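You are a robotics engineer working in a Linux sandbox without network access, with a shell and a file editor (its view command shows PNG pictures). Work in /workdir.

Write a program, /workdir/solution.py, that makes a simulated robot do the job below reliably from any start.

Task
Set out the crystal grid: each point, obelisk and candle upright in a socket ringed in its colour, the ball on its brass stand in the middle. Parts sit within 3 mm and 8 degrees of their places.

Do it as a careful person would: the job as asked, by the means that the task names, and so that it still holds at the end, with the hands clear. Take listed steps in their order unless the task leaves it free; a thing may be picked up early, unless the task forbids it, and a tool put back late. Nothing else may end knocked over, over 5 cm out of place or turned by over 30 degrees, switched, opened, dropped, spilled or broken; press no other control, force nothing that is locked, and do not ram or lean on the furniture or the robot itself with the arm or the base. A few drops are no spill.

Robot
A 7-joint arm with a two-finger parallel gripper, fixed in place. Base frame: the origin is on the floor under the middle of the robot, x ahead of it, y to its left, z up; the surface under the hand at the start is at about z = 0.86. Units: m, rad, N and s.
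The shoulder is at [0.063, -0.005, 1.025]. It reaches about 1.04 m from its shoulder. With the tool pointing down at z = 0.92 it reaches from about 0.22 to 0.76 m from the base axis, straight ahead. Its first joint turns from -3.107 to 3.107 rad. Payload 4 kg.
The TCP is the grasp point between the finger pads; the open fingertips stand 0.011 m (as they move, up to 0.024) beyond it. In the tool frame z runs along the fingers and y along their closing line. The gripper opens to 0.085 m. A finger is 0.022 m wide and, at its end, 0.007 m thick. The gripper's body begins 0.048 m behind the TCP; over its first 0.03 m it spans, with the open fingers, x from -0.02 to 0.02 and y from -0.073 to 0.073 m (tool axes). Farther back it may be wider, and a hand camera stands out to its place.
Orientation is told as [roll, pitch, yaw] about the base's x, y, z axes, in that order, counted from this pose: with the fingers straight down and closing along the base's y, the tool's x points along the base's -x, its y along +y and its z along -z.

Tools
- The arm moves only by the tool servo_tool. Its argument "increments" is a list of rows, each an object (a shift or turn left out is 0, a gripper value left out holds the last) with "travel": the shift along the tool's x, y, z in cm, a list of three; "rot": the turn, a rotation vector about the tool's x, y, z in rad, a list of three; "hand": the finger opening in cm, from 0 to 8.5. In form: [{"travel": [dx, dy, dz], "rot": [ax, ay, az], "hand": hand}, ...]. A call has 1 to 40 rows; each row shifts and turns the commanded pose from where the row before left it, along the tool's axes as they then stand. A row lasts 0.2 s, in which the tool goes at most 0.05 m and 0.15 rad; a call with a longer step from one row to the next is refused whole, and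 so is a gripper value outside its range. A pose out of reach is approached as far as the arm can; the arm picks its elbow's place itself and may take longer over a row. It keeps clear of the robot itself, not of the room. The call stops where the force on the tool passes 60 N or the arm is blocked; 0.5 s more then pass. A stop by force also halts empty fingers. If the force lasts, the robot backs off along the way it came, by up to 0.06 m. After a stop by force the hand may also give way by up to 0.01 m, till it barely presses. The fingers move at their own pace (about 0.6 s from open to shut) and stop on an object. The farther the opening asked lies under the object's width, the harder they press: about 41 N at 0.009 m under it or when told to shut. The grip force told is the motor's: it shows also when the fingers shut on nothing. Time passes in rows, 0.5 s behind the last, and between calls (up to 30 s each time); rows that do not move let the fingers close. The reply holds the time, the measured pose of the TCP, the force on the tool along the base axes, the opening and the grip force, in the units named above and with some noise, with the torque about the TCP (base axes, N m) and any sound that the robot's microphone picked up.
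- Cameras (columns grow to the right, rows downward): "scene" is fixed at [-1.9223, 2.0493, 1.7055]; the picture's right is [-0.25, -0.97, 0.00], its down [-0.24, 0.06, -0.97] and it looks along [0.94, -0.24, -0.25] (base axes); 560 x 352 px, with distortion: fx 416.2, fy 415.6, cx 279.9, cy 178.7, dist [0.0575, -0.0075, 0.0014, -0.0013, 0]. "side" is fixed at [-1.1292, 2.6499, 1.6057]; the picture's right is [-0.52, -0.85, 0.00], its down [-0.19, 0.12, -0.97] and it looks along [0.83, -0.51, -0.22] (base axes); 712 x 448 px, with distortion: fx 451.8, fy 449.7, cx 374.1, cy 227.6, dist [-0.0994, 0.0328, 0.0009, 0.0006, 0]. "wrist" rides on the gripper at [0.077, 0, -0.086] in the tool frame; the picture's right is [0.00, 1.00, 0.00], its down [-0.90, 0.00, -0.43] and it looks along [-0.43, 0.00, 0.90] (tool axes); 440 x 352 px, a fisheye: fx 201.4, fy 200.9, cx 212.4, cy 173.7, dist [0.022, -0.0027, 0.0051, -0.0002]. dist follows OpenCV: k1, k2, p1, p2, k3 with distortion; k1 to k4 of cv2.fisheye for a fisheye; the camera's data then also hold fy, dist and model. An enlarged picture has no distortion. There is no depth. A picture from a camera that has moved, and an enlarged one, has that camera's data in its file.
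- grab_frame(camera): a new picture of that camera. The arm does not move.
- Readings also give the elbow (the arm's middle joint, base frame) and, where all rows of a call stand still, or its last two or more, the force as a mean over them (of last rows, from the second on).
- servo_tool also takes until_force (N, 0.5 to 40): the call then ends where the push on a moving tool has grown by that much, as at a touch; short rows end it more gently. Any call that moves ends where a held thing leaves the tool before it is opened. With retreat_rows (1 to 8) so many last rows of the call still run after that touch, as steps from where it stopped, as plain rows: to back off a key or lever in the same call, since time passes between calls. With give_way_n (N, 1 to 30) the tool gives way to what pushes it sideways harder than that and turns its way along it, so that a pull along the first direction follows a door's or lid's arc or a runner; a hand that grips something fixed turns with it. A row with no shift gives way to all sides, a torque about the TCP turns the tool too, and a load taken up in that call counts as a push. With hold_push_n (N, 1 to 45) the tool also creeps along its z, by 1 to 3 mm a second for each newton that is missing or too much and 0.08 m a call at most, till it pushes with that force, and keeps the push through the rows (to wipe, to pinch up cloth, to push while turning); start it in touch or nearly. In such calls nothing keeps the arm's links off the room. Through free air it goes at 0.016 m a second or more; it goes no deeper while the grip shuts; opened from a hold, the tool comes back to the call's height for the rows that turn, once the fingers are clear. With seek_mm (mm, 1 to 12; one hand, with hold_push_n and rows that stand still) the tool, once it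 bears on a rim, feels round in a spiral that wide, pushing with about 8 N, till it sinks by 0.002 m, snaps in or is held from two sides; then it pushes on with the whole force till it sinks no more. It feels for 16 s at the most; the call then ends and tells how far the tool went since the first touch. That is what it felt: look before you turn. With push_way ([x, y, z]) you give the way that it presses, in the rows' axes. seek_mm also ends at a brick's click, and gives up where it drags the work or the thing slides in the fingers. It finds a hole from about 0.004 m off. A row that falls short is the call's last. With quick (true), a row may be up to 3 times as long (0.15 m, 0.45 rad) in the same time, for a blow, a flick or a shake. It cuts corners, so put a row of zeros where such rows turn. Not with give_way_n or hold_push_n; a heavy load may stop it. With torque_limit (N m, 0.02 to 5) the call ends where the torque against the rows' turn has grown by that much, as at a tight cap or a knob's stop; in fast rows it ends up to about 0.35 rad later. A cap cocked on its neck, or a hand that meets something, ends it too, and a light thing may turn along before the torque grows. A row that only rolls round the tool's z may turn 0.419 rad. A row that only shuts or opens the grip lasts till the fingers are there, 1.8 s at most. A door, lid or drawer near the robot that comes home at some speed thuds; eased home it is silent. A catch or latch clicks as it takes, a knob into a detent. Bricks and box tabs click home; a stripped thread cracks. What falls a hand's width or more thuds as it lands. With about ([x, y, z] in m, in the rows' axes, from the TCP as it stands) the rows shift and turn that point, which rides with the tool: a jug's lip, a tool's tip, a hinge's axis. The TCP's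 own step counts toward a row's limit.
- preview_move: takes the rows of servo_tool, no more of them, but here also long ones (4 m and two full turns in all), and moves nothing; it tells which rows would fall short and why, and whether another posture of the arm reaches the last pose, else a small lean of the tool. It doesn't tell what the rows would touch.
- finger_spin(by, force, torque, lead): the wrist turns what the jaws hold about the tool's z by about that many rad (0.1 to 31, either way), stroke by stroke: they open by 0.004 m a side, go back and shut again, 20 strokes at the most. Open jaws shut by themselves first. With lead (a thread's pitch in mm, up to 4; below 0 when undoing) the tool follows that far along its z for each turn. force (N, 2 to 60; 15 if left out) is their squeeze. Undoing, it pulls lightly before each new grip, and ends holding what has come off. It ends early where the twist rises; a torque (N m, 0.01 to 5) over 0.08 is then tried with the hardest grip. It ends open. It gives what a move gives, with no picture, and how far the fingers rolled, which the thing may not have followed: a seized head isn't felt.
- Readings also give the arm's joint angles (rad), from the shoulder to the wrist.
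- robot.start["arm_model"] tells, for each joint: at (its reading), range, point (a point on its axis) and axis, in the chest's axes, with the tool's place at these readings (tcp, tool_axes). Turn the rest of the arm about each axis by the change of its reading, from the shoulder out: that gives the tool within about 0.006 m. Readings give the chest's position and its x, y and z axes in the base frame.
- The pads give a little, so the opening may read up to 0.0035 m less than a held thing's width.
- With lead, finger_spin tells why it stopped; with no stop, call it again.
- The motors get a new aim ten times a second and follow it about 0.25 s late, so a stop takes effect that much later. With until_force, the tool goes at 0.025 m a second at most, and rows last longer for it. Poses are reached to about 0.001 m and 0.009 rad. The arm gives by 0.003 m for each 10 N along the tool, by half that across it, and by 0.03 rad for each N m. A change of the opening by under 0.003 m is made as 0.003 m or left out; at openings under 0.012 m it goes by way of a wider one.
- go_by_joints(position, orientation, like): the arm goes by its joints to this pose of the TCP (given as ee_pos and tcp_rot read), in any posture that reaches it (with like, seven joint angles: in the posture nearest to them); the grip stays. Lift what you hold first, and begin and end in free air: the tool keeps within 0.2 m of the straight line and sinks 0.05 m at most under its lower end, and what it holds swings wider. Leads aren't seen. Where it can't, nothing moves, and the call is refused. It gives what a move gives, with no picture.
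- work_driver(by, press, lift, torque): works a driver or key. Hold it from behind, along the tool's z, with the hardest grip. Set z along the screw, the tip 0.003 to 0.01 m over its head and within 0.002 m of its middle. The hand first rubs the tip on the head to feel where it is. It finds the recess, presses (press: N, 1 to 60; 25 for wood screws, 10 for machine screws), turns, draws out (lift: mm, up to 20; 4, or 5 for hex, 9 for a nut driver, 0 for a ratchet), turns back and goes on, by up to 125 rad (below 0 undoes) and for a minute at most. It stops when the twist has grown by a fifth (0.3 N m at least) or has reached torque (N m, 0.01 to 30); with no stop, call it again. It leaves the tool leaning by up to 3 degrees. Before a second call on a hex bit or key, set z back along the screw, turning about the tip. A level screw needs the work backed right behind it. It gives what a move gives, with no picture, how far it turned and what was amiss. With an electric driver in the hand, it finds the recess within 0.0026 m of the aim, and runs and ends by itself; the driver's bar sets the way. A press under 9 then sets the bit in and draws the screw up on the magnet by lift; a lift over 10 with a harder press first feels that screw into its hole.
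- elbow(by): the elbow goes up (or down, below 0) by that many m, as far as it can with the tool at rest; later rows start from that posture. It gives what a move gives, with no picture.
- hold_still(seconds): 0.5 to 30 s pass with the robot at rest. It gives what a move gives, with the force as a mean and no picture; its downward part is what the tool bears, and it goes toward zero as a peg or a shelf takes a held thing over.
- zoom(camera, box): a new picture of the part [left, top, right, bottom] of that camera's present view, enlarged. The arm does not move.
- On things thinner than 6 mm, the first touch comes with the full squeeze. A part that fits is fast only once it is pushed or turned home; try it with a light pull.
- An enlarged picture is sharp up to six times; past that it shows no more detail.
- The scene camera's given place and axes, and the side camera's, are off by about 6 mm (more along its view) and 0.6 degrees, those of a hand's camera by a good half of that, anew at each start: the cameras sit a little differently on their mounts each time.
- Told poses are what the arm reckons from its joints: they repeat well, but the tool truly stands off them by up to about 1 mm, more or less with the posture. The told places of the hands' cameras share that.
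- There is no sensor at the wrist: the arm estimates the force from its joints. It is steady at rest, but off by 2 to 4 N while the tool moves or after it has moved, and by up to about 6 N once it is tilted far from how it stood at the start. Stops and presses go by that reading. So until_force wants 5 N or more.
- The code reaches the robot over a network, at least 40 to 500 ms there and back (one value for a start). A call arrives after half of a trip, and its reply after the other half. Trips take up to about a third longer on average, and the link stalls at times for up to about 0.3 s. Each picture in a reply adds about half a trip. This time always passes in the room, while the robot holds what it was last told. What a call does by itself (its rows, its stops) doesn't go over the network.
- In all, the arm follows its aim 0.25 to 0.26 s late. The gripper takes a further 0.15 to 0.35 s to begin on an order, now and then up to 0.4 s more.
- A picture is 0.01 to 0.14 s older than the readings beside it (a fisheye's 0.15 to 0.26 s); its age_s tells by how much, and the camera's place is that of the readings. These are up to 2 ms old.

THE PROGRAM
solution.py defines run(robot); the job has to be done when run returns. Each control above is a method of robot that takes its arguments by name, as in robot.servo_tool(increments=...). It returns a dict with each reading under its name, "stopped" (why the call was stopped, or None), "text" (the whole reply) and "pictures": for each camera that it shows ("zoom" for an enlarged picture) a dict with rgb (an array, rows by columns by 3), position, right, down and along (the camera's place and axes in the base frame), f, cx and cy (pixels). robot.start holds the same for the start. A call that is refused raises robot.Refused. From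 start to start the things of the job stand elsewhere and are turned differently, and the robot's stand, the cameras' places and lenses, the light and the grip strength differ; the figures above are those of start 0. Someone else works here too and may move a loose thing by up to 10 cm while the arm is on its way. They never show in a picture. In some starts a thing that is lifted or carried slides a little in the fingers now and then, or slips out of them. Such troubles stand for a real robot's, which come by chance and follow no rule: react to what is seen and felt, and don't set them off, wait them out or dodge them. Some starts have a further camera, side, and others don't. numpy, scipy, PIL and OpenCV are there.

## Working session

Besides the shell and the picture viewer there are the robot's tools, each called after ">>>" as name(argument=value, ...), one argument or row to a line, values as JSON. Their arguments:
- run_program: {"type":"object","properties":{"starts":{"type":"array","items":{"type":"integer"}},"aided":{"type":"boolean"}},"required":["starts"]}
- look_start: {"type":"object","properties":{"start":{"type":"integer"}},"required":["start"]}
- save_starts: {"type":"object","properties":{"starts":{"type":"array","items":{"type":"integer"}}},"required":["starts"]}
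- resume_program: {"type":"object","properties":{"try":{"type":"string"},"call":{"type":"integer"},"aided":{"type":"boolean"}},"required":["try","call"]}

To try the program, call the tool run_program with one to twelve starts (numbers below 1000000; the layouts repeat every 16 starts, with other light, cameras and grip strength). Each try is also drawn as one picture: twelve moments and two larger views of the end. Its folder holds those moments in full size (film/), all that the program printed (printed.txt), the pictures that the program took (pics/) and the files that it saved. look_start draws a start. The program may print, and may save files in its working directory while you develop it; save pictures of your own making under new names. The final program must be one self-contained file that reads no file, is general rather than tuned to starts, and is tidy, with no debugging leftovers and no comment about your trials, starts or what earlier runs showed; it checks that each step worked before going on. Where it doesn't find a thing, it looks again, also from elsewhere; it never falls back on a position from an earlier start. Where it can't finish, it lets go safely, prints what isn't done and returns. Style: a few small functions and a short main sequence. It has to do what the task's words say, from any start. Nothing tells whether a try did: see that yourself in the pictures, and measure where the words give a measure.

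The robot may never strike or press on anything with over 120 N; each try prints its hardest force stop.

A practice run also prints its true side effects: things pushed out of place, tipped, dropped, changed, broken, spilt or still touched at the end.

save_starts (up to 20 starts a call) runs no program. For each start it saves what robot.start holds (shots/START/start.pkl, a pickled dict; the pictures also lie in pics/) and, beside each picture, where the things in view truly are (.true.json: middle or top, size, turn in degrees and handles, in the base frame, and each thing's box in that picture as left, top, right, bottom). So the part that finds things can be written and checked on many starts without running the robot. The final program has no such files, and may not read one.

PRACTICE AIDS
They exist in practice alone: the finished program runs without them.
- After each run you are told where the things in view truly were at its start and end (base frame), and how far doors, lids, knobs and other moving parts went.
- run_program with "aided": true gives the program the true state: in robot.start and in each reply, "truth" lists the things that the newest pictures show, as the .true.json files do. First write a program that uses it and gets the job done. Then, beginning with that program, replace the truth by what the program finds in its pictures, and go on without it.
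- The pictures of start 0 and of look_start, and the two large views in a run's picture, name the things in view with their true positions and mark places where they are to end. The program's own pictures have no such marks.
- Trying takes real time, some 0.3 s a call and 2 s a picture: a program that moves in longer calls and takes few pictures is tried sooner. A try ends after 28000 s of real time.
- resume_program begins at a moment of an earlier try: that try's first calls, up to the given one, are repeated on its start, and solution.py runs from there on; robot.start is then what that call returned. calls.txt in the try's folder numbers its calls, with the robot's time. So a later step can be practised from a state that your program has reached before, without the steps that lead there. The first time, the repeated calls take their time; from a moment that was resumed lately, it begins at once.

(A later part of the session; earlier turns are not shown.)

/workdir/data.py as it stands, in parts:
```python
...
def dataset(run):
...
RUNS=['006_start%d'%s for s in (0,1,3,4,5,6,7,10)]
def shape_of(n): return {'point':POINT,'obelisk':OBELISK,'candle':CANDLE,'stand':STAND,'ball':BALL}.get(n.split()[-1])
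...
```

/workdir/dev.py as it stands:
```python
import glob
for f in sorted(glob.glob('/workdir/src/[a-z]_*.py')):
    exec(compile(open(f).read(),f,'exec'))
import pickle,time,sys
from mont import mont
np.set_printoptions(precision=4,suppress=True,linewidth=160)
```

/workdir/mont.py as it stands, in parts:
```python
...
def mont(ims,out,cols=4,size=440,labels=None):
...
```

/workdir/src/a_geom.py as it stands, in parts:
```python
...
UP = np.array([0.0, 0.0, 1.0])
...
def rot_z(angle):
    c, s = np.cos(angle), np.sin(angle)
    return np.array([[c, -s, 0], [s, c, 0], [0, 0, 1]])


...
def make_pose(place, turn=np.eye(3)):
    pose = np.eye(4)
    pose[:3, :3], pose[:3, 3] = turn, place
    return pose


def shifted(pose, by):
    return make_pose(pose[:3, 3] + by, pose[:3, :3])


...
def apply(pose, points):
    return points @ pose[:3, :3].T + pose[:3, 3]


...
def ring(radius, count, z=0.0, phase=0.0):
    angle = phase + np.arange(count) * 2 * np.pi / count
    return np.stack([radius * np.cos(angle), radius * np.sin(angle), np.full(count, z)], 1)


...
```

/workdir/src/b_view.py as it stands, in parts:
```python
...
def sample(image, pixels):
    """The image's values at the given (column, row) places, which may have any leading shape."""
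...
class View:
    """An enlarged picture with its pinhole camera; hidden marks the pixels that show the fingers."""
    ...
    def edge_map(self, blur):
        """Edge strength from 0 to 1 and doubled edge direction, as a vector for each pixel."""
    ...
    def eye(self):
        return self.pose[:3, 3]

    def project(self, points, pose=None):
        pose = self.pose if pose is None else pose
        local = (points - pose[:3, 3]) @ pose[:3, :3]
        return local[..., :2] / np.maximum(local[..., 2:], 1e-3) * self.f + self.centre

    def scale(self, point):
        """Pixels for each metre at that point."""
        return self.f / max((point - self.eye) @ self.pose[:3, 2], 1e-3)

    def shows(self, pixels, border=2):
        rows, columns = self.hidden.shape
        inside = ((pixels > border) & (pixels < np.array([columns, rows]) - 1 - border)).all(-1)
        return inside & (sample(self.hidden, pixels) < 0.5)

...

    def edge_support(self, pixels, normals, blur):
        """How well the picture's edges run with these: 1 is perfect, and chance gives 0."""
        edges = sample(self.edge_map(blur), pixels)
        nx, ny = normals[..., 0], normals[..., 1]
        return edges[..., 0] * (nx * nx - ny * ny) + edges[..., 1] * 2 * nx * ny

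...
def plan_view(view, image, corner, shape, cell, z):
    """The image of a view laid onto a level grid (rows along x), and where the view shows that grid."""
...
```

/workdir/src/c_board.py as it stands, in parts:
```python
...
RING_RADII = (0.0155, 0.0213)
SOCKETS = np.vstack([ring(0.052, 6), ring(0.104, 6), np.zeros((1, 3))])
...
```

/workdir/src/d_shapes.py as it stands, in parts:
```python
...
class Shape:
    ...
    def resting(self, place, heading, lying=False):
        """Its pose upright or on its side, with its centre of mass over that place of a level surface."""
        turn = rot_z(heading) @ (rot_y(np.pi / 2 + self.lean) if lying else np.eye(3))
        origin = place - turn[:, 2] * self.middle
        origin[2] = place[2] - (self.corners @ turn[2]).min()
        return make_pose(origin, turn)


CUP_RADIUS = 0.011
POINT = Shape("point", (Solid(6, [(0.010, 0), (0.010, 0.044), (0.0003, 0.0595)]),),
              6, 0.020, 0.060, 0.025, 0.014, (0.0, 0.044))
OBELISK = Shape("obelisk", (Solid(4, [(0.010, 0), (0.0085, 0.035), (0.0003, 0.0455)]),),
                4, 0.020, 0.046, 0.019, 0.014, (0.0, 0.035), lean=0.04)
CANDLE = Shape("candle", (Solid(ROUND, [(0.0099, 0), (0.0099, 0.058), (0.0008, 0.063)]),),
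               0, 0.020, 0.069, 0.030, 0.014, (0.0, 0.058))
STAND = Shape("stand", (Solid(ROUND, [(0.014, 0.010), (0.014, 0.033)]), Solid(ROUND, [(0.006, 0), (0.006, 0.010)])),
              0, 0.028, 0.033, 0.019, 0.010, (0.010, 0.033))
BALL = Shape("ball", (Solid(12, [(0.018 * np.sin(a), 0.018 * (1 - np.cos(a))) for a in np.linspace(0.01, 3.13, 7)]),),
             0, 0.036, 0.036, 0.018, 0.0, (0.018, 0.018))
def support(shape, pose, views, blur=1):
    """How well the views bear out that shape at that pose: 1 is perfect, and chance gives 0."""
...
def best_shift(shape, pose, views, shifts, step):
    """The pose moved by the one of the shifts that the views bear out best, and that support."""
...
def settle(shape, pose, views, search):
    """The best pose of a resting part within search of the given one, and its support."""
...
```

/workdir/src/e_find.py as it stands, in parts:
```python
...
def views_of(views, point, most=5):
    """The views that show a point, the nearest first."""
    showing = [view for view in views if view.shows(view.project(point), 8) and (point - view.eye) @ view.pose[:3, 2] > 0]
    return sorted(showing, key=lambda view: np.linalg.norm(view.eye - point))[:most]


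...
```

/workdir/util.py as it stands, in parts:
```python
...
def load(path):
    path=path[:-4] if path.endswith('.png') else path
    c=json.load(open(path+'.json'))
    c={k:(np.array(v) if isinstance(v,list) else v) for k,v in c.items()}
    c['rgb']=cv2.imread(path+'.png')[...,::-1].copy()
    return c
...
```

View /workdir/start0/pics/000_wrist.png

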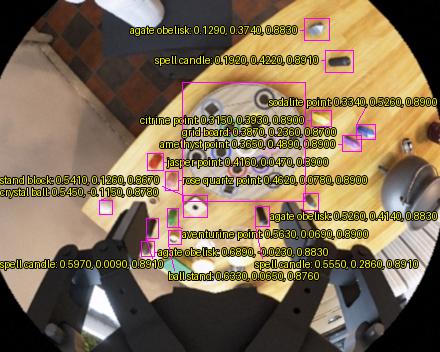

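```bash
cd /workdir && cat t6.py; cat t5.py; cat mont.py; ls runs/006_start1; ls runs/006_start1/pics | head; cat dump.py
```

```text
from data import *
import matplotlib
matplotlib.use('Agg')
import matplotlib.pyplot as plt
def outline(view,points):
    m=np.zeros(view.hidden.shape,np.uint8)
    cv2.fillConvexPoly(m,cv2.convexHull(np.clip(view.project(points),-5000,5000).round().astype(np.int32)),1)
    return m
def colour(sh,pose,views):
    px=[]
    for v in views:
        m=cv2.erode(outline(v,apply(pose,sh.corners)),np.ones((3,3)))*(v.hidden<0.5)
        px.append(v.rgb[m>0][::max(1,int(m.sum())//300)])
    return np.vstack(px)
fig,ax=plt.subplots(1,3,figsize=(18,7))
cols={'amethyst':'purple','rose':'pink','citrine':'y','aventurine':'g','sodalite':'b','jasper':'r','agate':'grey','spell':'k','ball':'orange','crystal':'c'}
def plot(px,n,mk,white):
    m=px.mean(0)/white; c=m/m.sum()
    ax[0].plot(c[0]-c[1],(c[0]+c[1])/2-c[2],mk,color=cols[n],ms=4)
    ax[1].plot(m.mean(),(c[0]+c[1])/2-c[2],mk,color=cols[n],ms=4)
    q=px/white; q=q/q.sum(1,keepdims=True); a=q[:,0]-q[:,1]; b=(q[:,0]+q[:,1])/2-q[:,2]
    ax[2].plot(np.median(a),np.median(b),mk,color=cols[n],ms=4)
for r in RUNS[1:]:
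    D=dataset(r); z=D['board'][2,3]-0.02; B=D['board']
    vs=[View(x['pic'],D['corr']) for x in D['shots'] if x['tag']=='survey']
    bv=[View(x['pic'],D['corr']) for x in D['shots'] if x['tag']=='board']
    rc=np.array([np.median(np.vstack([sample(v.rgb,p)[v.shows(p)] for v in bv+vs for p in [v.project(apply(B,s+ring(0.0184,24)))]]),0) for s in SOCKETS])
    wood=np.median(np.vstack([sample(v.rgb,v.project(apply(B,ring(0.078,60)))) for v in bv]),0)
    print(r,wood,rc.astype(int).tolist())
    white=wood/np.array([205,190,170]); white=white/white.mean()
    for t in D['truth']:
        sh=shape_of(t['name'])
        if not sh or t['tilt']>10: continue
        p=sh.resting(np.array([*t['centre'][:2],z]),np.radians(t['yaw']))
        plot(colour(sh,p,views_of(vs,p[:3,3])),t['name'].split()[0],'o',white)
    for tag,name,v,t,z in closeups(r):
        sh=shape_of(name);p=sh.resting(np.array([*t['centre'][:2],z]),np.radians(t['yaw']))
        plot(colour(sh,p,[v]),name.split()[0],'x',white)
for a in ax: a.grid()
plt.tight_layout(); plt.savefig('v/m.png',dpi=90)
from data import *
for r in sys.argv[1:] or RUNS[1:]:
    D=dataset(r); z=D['board'][2,3]-0.02; B=D['board'][:3,3]
    vs=[View(x['pic'],D['corr']) for x in D['shots'] if x['tag']=='survey']
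    t0=time.time()
    pl=busy_places(vs,B,0.6,z); n0=len(pl); pl=[p for p in pl if np.linalg.norm((p-B)[:2])>0.125]
    f=sightings(vs,pl,[POINT,OBELISK,CANDLE,STAND,BALL],False)
    print(r,n0,len(pl),len(f),round(time.time()-t0,1))
    T=[t for t in D['truth'] if shape_of(t['name'])]; got={}; wrong=[]; other={}
    for q,sh,p,s in f:
        t=min(T,key=lambda t:np.linalg.norm(p[:2,3]-t['centre'][:2])); d=np.linalg.norm(p[:2,3]-t['centre'][:2])
        k=T.index(t)
        if d<0.004 and shape_of(t['name']) is sh: got.setdefault(k,(q,s))
        elif d<0.03: other.setdefault(k,(sh.name,q))
        else: wrong.append((sh.name,round(q,2),round(s,2),tuple((p[:2,3]-B[:2]).round(2).tolist()),len(views_of(vs,p[:3,3]))))
    print('  ',' | '.join('%s %s'%(t['name'][:3]+t['name'].split()[-1][:2],('%.2f/%.2f'%got[k] if k in got else 'MISS')+(' (%.2f)'%other[k][1] if k in other else '')) for k,t in enumerate(T)))
    print('   false',wrong[:4])
import sys,cv2,numpy as np
def mont(ims,out,cols=4,size=440,labels=None):
    t=[]
    for i,im in enumerate(ims):
        if isinstance(im,str): 
            name=im; im=cv2.imread(im)
        else: name=''
        s=size/max(im.shape[:2]); im=cv2.resize(im,None,fx=s,fy=s,interpolation=cv2.INTER_CUBIC if s>1 else cv2.INTER_AREA)
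        c=np.zeros((size,size,3),np.uint8); c[:im.shape[0],:im.shape[1]]=im[:size,:size]
        l=labels[i] if labels else name.split('/')[-1][:-4]
        cv2.putText(c,l,(3,14),0,0.45,(0,0,0),3); cv2.putText(c,l,(3,14),0,0.45,(0,255,255),1)
        t.append(c)
    while len(t)%cols: t.append(np.zeros_like(t[0]))
    cv2.imwrite(out,np.vstack([np.hstack(t[i:i+cols]) for i in range(0,len(t),cols)]))
if __name__=='__main__':
    mont(sys.argv[4:],sys.argv[1],int(sys.argv[2]),int(sys.argv[3]))
cal.pkl
calls.txt
film
film.png
out.pkl
pics
printed.txt
solution.py
000_scene.json
000_scene.png
000_side.json
000_side.png
000_wrist.json
000_wrist.png
004_zoom.json
004_zoom.png
005_zoom.json
005_zoom.png
import pickle,json,sys
for s in map(int,sys.argv[1:]):
    d=pickle.load(open(f'shots/{s}/start.pkl','rb'))
    th={}
    import glob
    for f in glob.glob(f'shots/{s}/pics/*.true.json'):
        for t in json.load(open(f))['things']:
            th[(t['name'],tuple(t['centre']))]=t
    print('== start',s,d['ee_pos'],d['tcp_rot'],list(d['pictures']), d['pictures']['wrist']['f'], d['joint angles'], d['chest position'])
    for k in sorted(th):
        t=th[k]; print('   ',t['name'],t['centre'],t['size'],t['yaw'],t['tilt'],t['foot_top_z'], {a:b for a,b in t.items() if a not in ('name','centre','size','yaw','tilt','foot_top_z','box')} or '')
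```

```bash
cd /workdir && cat > t6.py <<'EOF'
from data import *
def outline(view,points):
    m=np.zeros(view.hidden.shape,np.uint8)
    cv2.fillConvexPoly(m,cv2.convexHull(np.clip(view.project(points),-5000,5000).round().astype(np.int32)),1)
    return m
def colour(sh,pose,views):
    px=[]
    for v in views:
        m=cv2.erode(outline(v,apply(pose,sh.corners)),np.ones((3,3)))*(v.hidden<0.5)
        px.append(v.rgb[m>0][::max(1,int(m.sum())//300)])
    return np.vstack(px)
from collections import defaultdict
out=defaultdict(list)
for r in RUNS:
    D=dataset(r); z=D['board'][2,3]-0.02; B=D['board']
    vs=[View(x['pic'],D['corr']) for x in D['shots'] if x['tag']=='survey']
    bv=[View(x['pic'],D['corr']) for x in D['shots'] if x['tag']=='board']
    rc=np.array([np.median(np.vstack([sample(v.rgb,p)[v.shows(p)] for v in bv for p in [v.project(apply(B,s+ring(0.0184,24)))]]),0) for s in SOCKETS])
    wood=np.median(np.vstack([sample(v.rgb,v.project(apply(B,ring(0.078,60)))) for v in bv]),0)
    az=np.arctan2(*(apply(B,SOCKETS)-B[:3,3])[:,[1,0]].T)
    print(r,wood.astype(int),' '.join('%d,%d,%d'%tuple(c) for c in rc))
    for t in D['truth']:
        sh=shape_of(t['name'])
        if not sh or t['tilt']>10: continue
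        p=sh.resting(np.array([*t['centre'][:2],z]),np.radians(t['yaw']))
        nv=views_of(vs,p[:3,3])
        if nv: out[t['name']].append(np.median(colour(sh,p,nv),0))
for k,v in out.items(): print(k,' '.join('%d,%d,%d'%tuple(c) for c in v[:10]))
EOF
python t6.py
python - <<'EOF'
import sys; sys.path.insert(0,'/workdir')
import os; os.chdir('/workdir')
from data import *
ims=[]
for r in RUNS:
    D=dataset(r); x=[x for x in D['shots'] if x['tag']=='board'][1]
    ims.append(x['pic']['rgb'][...,::-1])
mont(ims,'v/m.png',4,400,RUNS)
EOF
```

```text
006_start0 [185 169 150] 124,83,194 236,144,201 234,221,79 67,152,104 70,101,220 202,74,86 68,71,80 134,143,165 64,67,75 125,136,160 66,71,80 135,149,175 244,244,250
006_start1 [198 174 145] 133,85,188 254,149,199 254,231,79 73,158,101 75,105,216 219,77,83 75,76,80 147,151,165 70,70,73 138,143,156 73,75,79 153,160,175 254,254,250
006_start3 [193 175 151] 252,147,201 249,229,80 71,156,104 73,105,221 212,77,87 131,86,195 140,147,165 68,69,75 136,144,165 68,72,79 144,155,177 73,76,83 253,253,253
006_start4 [205 195 172] 143,100,215 244,174,222 243,240,127 80,177,121 83,122,239 222,90,101 83,90,97 160,174,192 78,83,90 147,163,183 80,88,97 159,176,198 246,254,254
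006_start5 [222 207 184] 156,106,235 254,186,241 254,254,128 87,193,133 89,130,254 245,96,110 90,96,106 165,177,200 83,87,95 157,172,196 86,93,104 177,195,220 254,254,254
006_start6 [200 188 164] 137,93,205 248,164,213 246,236,106 76,170,114 78,115,231 218,85,96 77,81,89 148,159,177 72,76,82 138,151,171 76,83,91 151,168,188 252,254,254
006_start7 [211 194 162] 253,174,215 252,243,115 81,175,112 83,118,229 226,86,92 146,96,203 162,170,181 80,82,83 151,161,173 82,86,90 161,173,186 84,86,90 254,254,252
006_start10 [193 179 150] 129,87,192 246,154,204 243,233,84 71,159,103 72,106,220 209,78,86 72,77,81 140,150,165 68,72,75 131,143,159 70,76,82 142,157,175 251,254,253
amethyst point 166,114,206 172,105,196 190,129,211 196,130,198 212,148,216 187,127,202 202,134,194 206,143,223
rose quartz point 234,193,196 240,168,163 227,173,173 224,170,145 255,252,242 240,196,202 250,219,220 237,185,176
citrine point 238,221,117 250,213,82 237,221,111 239,239,162 255,253,143 240,226,106 245,237,142 254,245,131
aventurine point 134,195,129 140,180,102 121,174,105 113,160,84 151,225,147 113,173,100 103,167,90 126,176,106
sodalite point 82,89,144 114,122,183 101,119,192 130,153,221 136,158,235 119,143,202 132,159,223 125,140,200
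jasper point 202,87,66 217,92,57 202,79,56 233,129,90 246,153,108 219,94,64 220,101,61 194,85,56
agate obelisk 105,96,82 110,93,79 147,147,151 132,119,117 135,117,105 126,109,96 140,129,131 125,116,110 127,124,131 146,151,151
spell candle 72,64,61 51,42,35 72,68,66 71,62,54 81,72,64 77,67,61 69,62,58 73,66,61 74,67,64 84,75,70
ball stand 173,142,79 177,128,58 175,134,67 187,157,79 217,174,90 189,159,86 178,141,67
crystal ball 239,239,245 255,254,251 235,233,232 250,254,253 255,255,254 241,242,241 246,245,238 248,250,249
```

View /workdir/v/m.png

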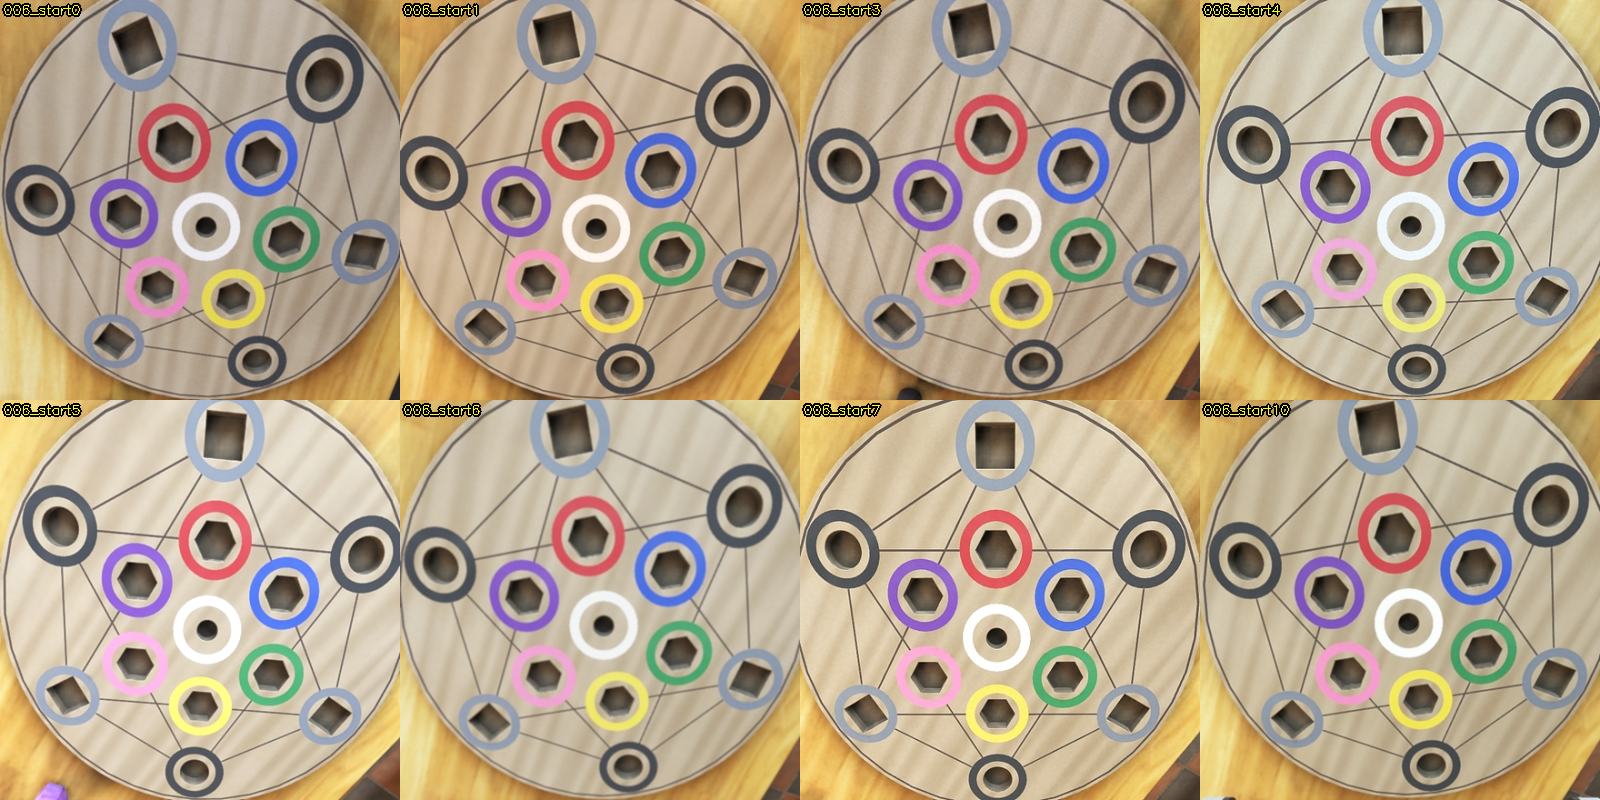

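```bash
cd /workdir && python - <<'EOF'
from data import *
ims=[];lab=[]
for r in ('006_start3','006_start5','006_start10'):
    D=dataset(r); xs=[x for x in D['shots'] if x['tag']=='survey']
    for i in (0,3,6,7,11):
        ims.append(xs[i]['pic']['rgb'][...,::-1]); lab.append(r[4:]+' %d'%i)
mont(ims,'v/m.png',5,330,lab)
d=pickle.load(open('shots/3/start.pkl','rb')); print(d['arm_model'], d['chest position'])
EOF
```

```text
{'at': [2.00713, -0.44907, 1.23168, 1.34478, 0.45134, 1.91934, 2.49687], 'range': [[-3.05433, 3.05433], [-2.19911, 2.19911], [-3.05433, 3.05433], [0.03491, 2.53073], [-3.05433, 3.05433], [-2.04204, 2.04204], [-3.05433, 3.05433]], 'point': [[0.06, 0.0, -0.1284], [0.0649, 0.0023, 0.0], [0.1092, -0.0778, 0.1895], [0.1436, -0.1566, 0.3817], [0.2959, -0.0348, 0.4557], [0.3753, 0.0252, 0.492], [0.3754, 0.0254, 0.3245]], 'axis': [[0.0, 0.0, 1.0], [-0.9063, -0.4226, 0.0], [-0.1835, 0.3934, -0.9009], [-0.6605, 0.6294, 0.4094], [-0.7507, -0.5649, -0.3426], [-0.6012, 0.7991, -0.0005], [-0.0013, -0.0004, 1.0]], 'slides': [False, False, False, False, False, False, False], 'tcp': [0.3756, 0.0254, 0.1825], 'tool_axes': [[-1.0, -0.0002, -0.0013], [-0.0002, 1.0, 0.0004], [0.0013, 0.0004, -1.0]]} [0.0003, 0.0001, 1.0249]
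```

View /workdir/v/m.png

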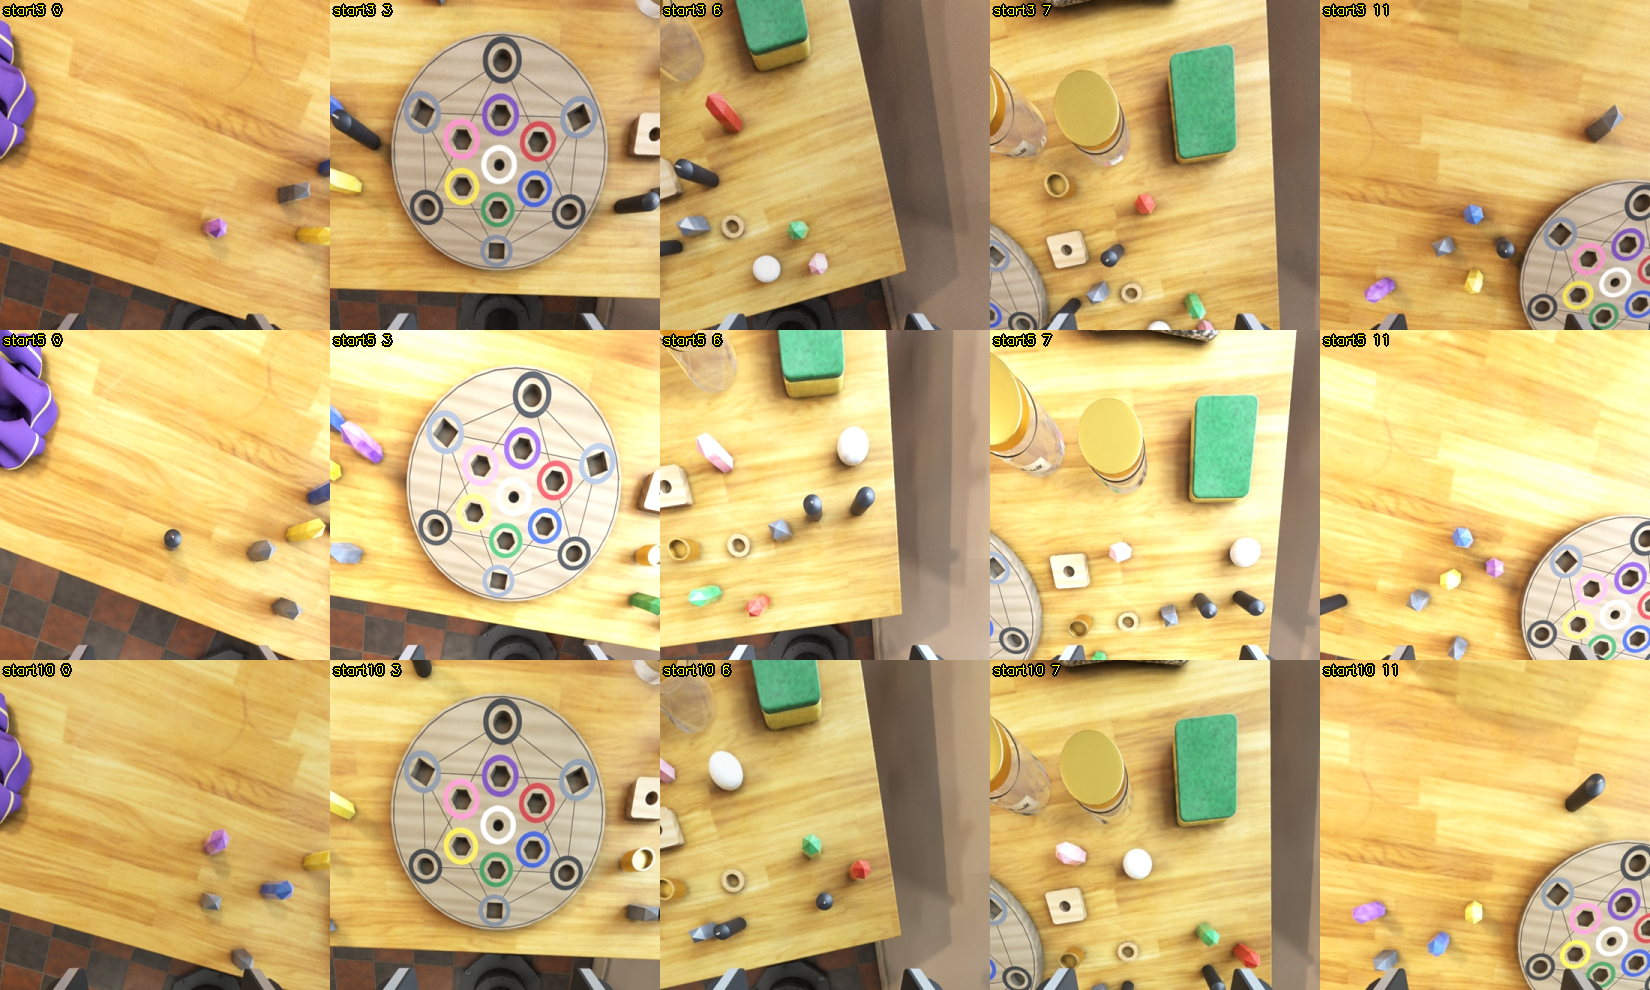

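```bash
cd /workdir && python - <<'EOF'
import re
s=open('src/b_view.py').read()
s=s.replace('''    def edge_support(self''','''    def outline(self, points):
        """The pixels inside the convex outline of these points."""
        mask = np.zeros(self.hidden.shape, np.uint8)
        cv2.fillConvexPoly(mask, cv2.convexHull(self.project(points).clip(-5000, 5000).round().astype(np.int32)), 1)
        return mask

    def hide(self, points, margin=0.001):
        """Leaves the pixels of a convex thing out of all fits."""
        if ((points - self.eye) @ self.pose[:3, 2]).min() > 0.01:
            size = 1 + 2 * round(margin * self.scale(points.mean(0)))
            self.hidden = np.maximum(self.hidden, cv2.dilate(self.outline(points), np.ones((size, size))))

    def edge_support(self''')
open('src/b_view.py','w').write(s)
EOF
cat > src/e_find.py <<'EOF'


# ---------------------------------------------------------------- finding the parts

@dataclass(eq=False)
class Part:
    name: str
    shape: Shape
    colour: tuple
    ring_colour: tuple
    socket: np.ndarray = None  # its socket's pose on the board
    pose: np.ndarray = None    # where it was last seen
    found: bool = False        # whether it is known to be there
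    placed: bool = False

    @property
    def centre(self):
        return apply(self.pose, self.shape.middle * UP)


def list_parts():
    """The parts in the order of the work, with the rough colours of each and of its ring."""
    return [Part("amethyst point", POINT, (190, 128, 208), (135, 92, 200)),
            Part("rose quartz point", POINT, (238, 192, 190), (248, 160, 210)),
            Part("citrine point", POINT, (243, 230, 122), (247, 235, 95)),
            Part("aventurine point", POINT, (125, 180, 108), (76, 168, 110)),
            Part("sodalite point", POINT, (118, 135, 200), (77, 112, 228)),
            Part("jasper point", POINT, (215, 98, 68), (218, 82, 92)),
            *(Part("obelisk", OBELISK, (130, 124, 122), (148, 158, 176)) for _ in range(3)),
            *(Part("candle", CANDLE, (72, 65, 61), (75, 80, 86)) for _ in range(3)),
            Part("stand", STAND, (185, 148, 76), (252, 252, 252)),
            Part("ball", BALL, (245, 243, 241), None)]


def colour_gap(seen, wanted):
    """How far two colours lie apart; brightness counts little."""
    ratio = np.log((np.asarray(seen) + 20) / (np.asarray(wanted) + 20))
    return np.hypot(np.linalg.norm(ratio - ratio.mean()), 0.3 * ratio.mean())


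def colour_of(shape, pose, views):
    masks = [cv2.erode(view.outline(apply(pose, shape.corners)), np.ones((3, 3))) > view.hidden for view in views]
    colours = [np.median(view.rgb[mask], 0) for view, mask in zip(views, masks) if mask.any()]
    return np.mean(colours, 0) if colours else np.zeros(3)


def merit(part, fit, colour):
    """How well a sighting with that support and colour stands for the part."""
    gap = colour_gap(colour, part.colour)
    return fit - 0.4 * gap - max(0, gap - 0.3)


def assign_sockets(parts, board, views):
    """Gives each part a socket ringed in its colour; the ball goes where the stand goes."""
    colours = []
    for socket in SOCKETS:
        bands = [view.project(apply(board, socket + ring(np.mean(RING_RADII), 24))) for view in views]
        colours.append(np.median(np.vstack([sample(v.rgb, b)[v.shows(b)] for v, b in zip(views, bands)]), 0))
    sides = [(6,)] * 6 + [(4, 0)] * 6 + [(0,)]
    gaps = [[colour_gap(colour, part.ring_colour) + (part.shape.sides not in fits)
             for colour, fits in zip(colours, sides)] for part in parts[:-1]]
    for part, index in zip(parts, linear_sum_assignment(gaps)[1]):
        x, y, _ = SOCKETS[index]
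        part.socket = make_pose([x, y, -part.shape.depth], rot_z(np.arctan2(y, x)))
    parts[-1].socket = shifted(parts[-2].socket, BALL_SEAT * UP)


def views_of(views, point, most=5):
    """The views that show a point, the nearest first."""
    showing = [view for view in views if view.shows(view.project(point), 8)]
    return sorted(showing, key=lambda view: np.linalg.norm(view.eye - point))[:most]


def rough_sighting(shape, place, views, lying):
    """The best fit of a resting part within 15 mm of a place, and its support."""
    shifts = 0.0025 * np.mgrid[-6:6, -6:6, 0:1].reshape(3, -1).T + [0.00125, 0.00125, 0]
    headings = np.arange(0, 2 * np.pi / shape.sides - 0.01, 0.53) if shape.sides else [0.0]
    if lying:
        headings = np.arange(16) * np.pi / 8
    return max((best_shift(shape, shape.resting(place, heading, lying), views, shifts, 0.0025)
                for heading in headings), key=lambda fit: fit[1])


def sightings(parts, views, places, lying):
    """What may be one of these parts at these places, as (merit, part, pose)."""
    found = []
    for place in places:
        near = views_of(views, place + 0.02 * UP, 4)
        for shape in dict.fromkeys(part.shape for part in parts) if len(near) > 1 else ():
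            if lying and shape is BALL:
                continue
            pose, fit = rough_sighting(shape, place, near, lying)
            showing = views_of(views, apply(pose, shape.middle * UP))
            if fit > 0.22 and len(showing) > 1:
                pose, fit = settle(shape, pose, showing, 0.003)
                colour = colour_of(shape, pose, showing)
                found += [(merit(part, fit, colour), part, pose) for part in parts if part.shape is shape]
    return found


def take_sightings(parts, found, least):
    """Gives the parts that are missing the best sightings at places that no other part holds."""
    for score, part, pose in sorted(found, key=lambda sighting: -sighting[0]):
        centre = apply(pose, part.shape.middle * UP)
        if score > least and not part.found and all(
                np.linalg.norm(other.centre - centre) > 0.019 for other in parts if other.found):
            part.pose, part.found, part.merit = pose, True, score
EOF
cat >> src/d_shapes.py <<'EOF'
EOF
sed -i 's/^CUP_RADIUS = 0.011$/CUP_RADIUS = 0.011\nBALL_SEAT = 0.0292  # the ball rests this high over the foot of the stand/' src/d_shapes.py
cat > t7.py <<'EOF'
from data import *
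CELL=0.005
def mean_plan(views,images,corner,shape,z):
    total,count=np.zeros(shape),np.zeros(shape)
    for view,image in zip(views,images):
        laid,shown=plan_view(view,image,corner,shape,CELL,z)
        total+=laid*shown;count+=shown
    return total/np.maximum(count,1),count
ims=[]
for r in sys.argv[1:]:
    D=dataset(r); z=D['board'][2,3]-0.02; B=D['board']
    vs=[View(x['pic'],D['corr']) for x in D['shots'] if x['tag']=='survey']
    corner=B[:2,3]-0.6; shape=(240,240)
    P=apply(B,ring(0.15,60,-0.02))
    wood=np.median(np.vstack([sample(v.rgb,v.project(P))[v.shows(v.project(P))] for v in vs]),0)
    def hue(c): return np.arctan2(np.sqrt(3)*(c[...,1]-c[...,2]),2*c[...,0]-c[...,1]-c[...,2])
    def sat(c): return 1-c.min(-1)/(c.max(-1)+1)
    print(wood,hue(wood),sat(wood))
    W=[((abs(hue(v.rgb)-hue(wood)-0.1)<0.3)&(sat(v.rgb)>0.4*sat(wood))).astype(np.float32) for v in vs]
    w,c=mean_plan(vs,W,corner,shape,z)
    E=[]
    for v in vs:
        s=v.f/(v.eye[2]-z)
        e=np.linalg.norm(v.edge_map(1),axis=2)
        k=1+2*round(0.005*s)
        e=cv2.dilate(e,np.ones((k,k)))
        E.append(np.clip((e-0.3)/0.25,0,1))
    h=np.zeros(shape)
    for zz in np.arange(0.01,0.125,0.005):
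        b,c=mean_plan(vs,E,corner,shape,z+zz)
        h[(b*c/(c+0.3)>0.8)&(c>1)]=zz
        if abs(zz-0.02)<1e-6: b2=b*c/(c+0.3)
    ims+= [cv2.cvtColor((np.clip(a,0,1)*255).astype(np.uint8)[::-1,::-1],cv2.COLOR_GRAY2BGR) for a in (w,b2,E[7][::-1,::-1])]+[cv2.applyColorMap((h/0.125*255).astype(np.uint8)[::-1,::-1],cv2.COLORMAP_JET)]
mont(ims,'v/m.png',4,420)
EOF
python t7.py 006_start3 006_start5 006_start10
```

```text
[210.1572 167.9316  94.0332] 0.6797885679512519 0.55467683
[248.0176 213.7734 128.6992] 0.764765287377872 0.48317218
[214.8721 176.8828  96.2021] 0.7283883285817365 0.55435574
```

View /workdir/v/m.png

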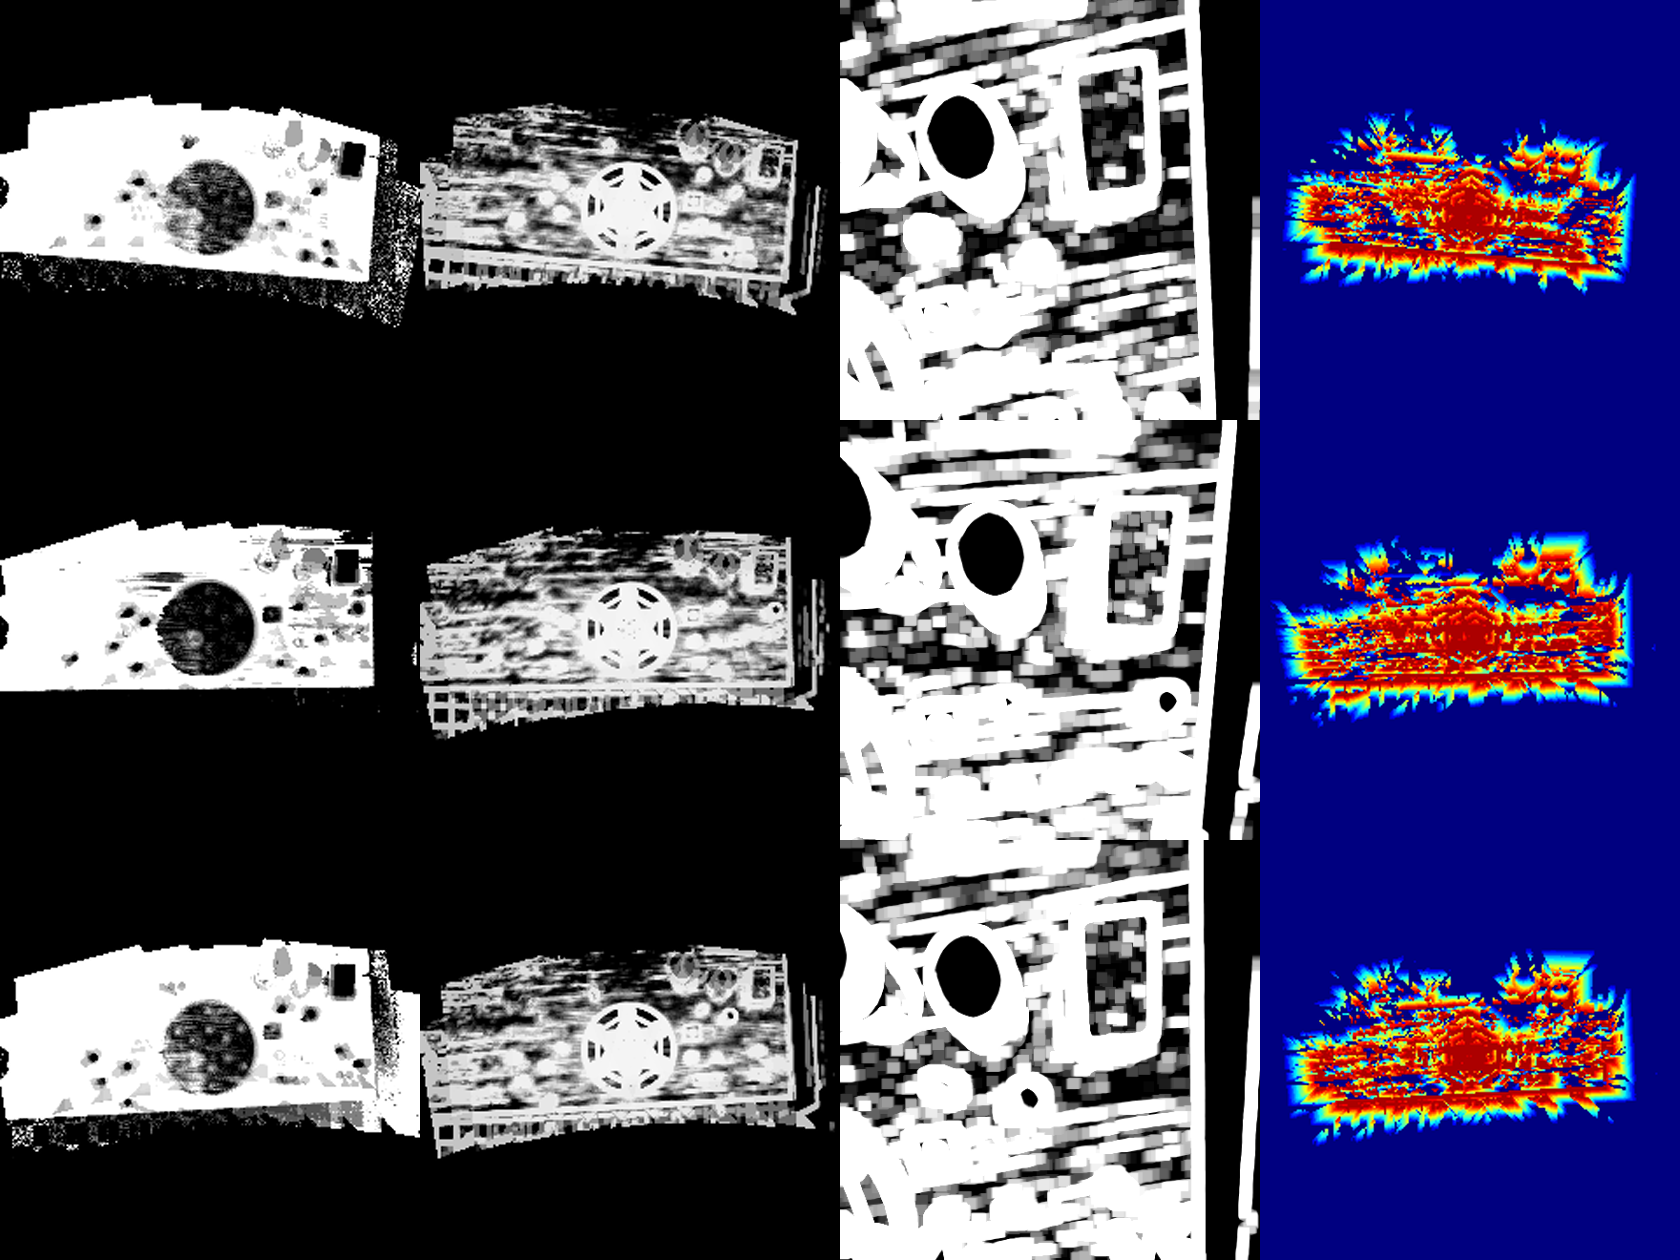

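```bash
cd /workdir && python - <<'EOF'
s=open('t7.py').read()
s=s.replace("&(sat(v.rgb)>0.4*sat(wood)))","&(v.rgb[...,1]-v.rgb[...,2]>0.55*(wood[1]-wood[2])))")
s=s.replace("(e-0.3)/0.25","(e-0.62)/0.15")
open('t7.py','w').write(s)
EOF
python t7.py 006_start3 006_start5 006_start10
```

```text
[210.1572 167.9316  94.0332] 0.6797885679512519 0.55467683
[248.0176 213.7734 128.6992] 0.764765287377872 0.48317218
[214.8721 176.8828  96.2021] 0.7283883285817365 0.55435574
```

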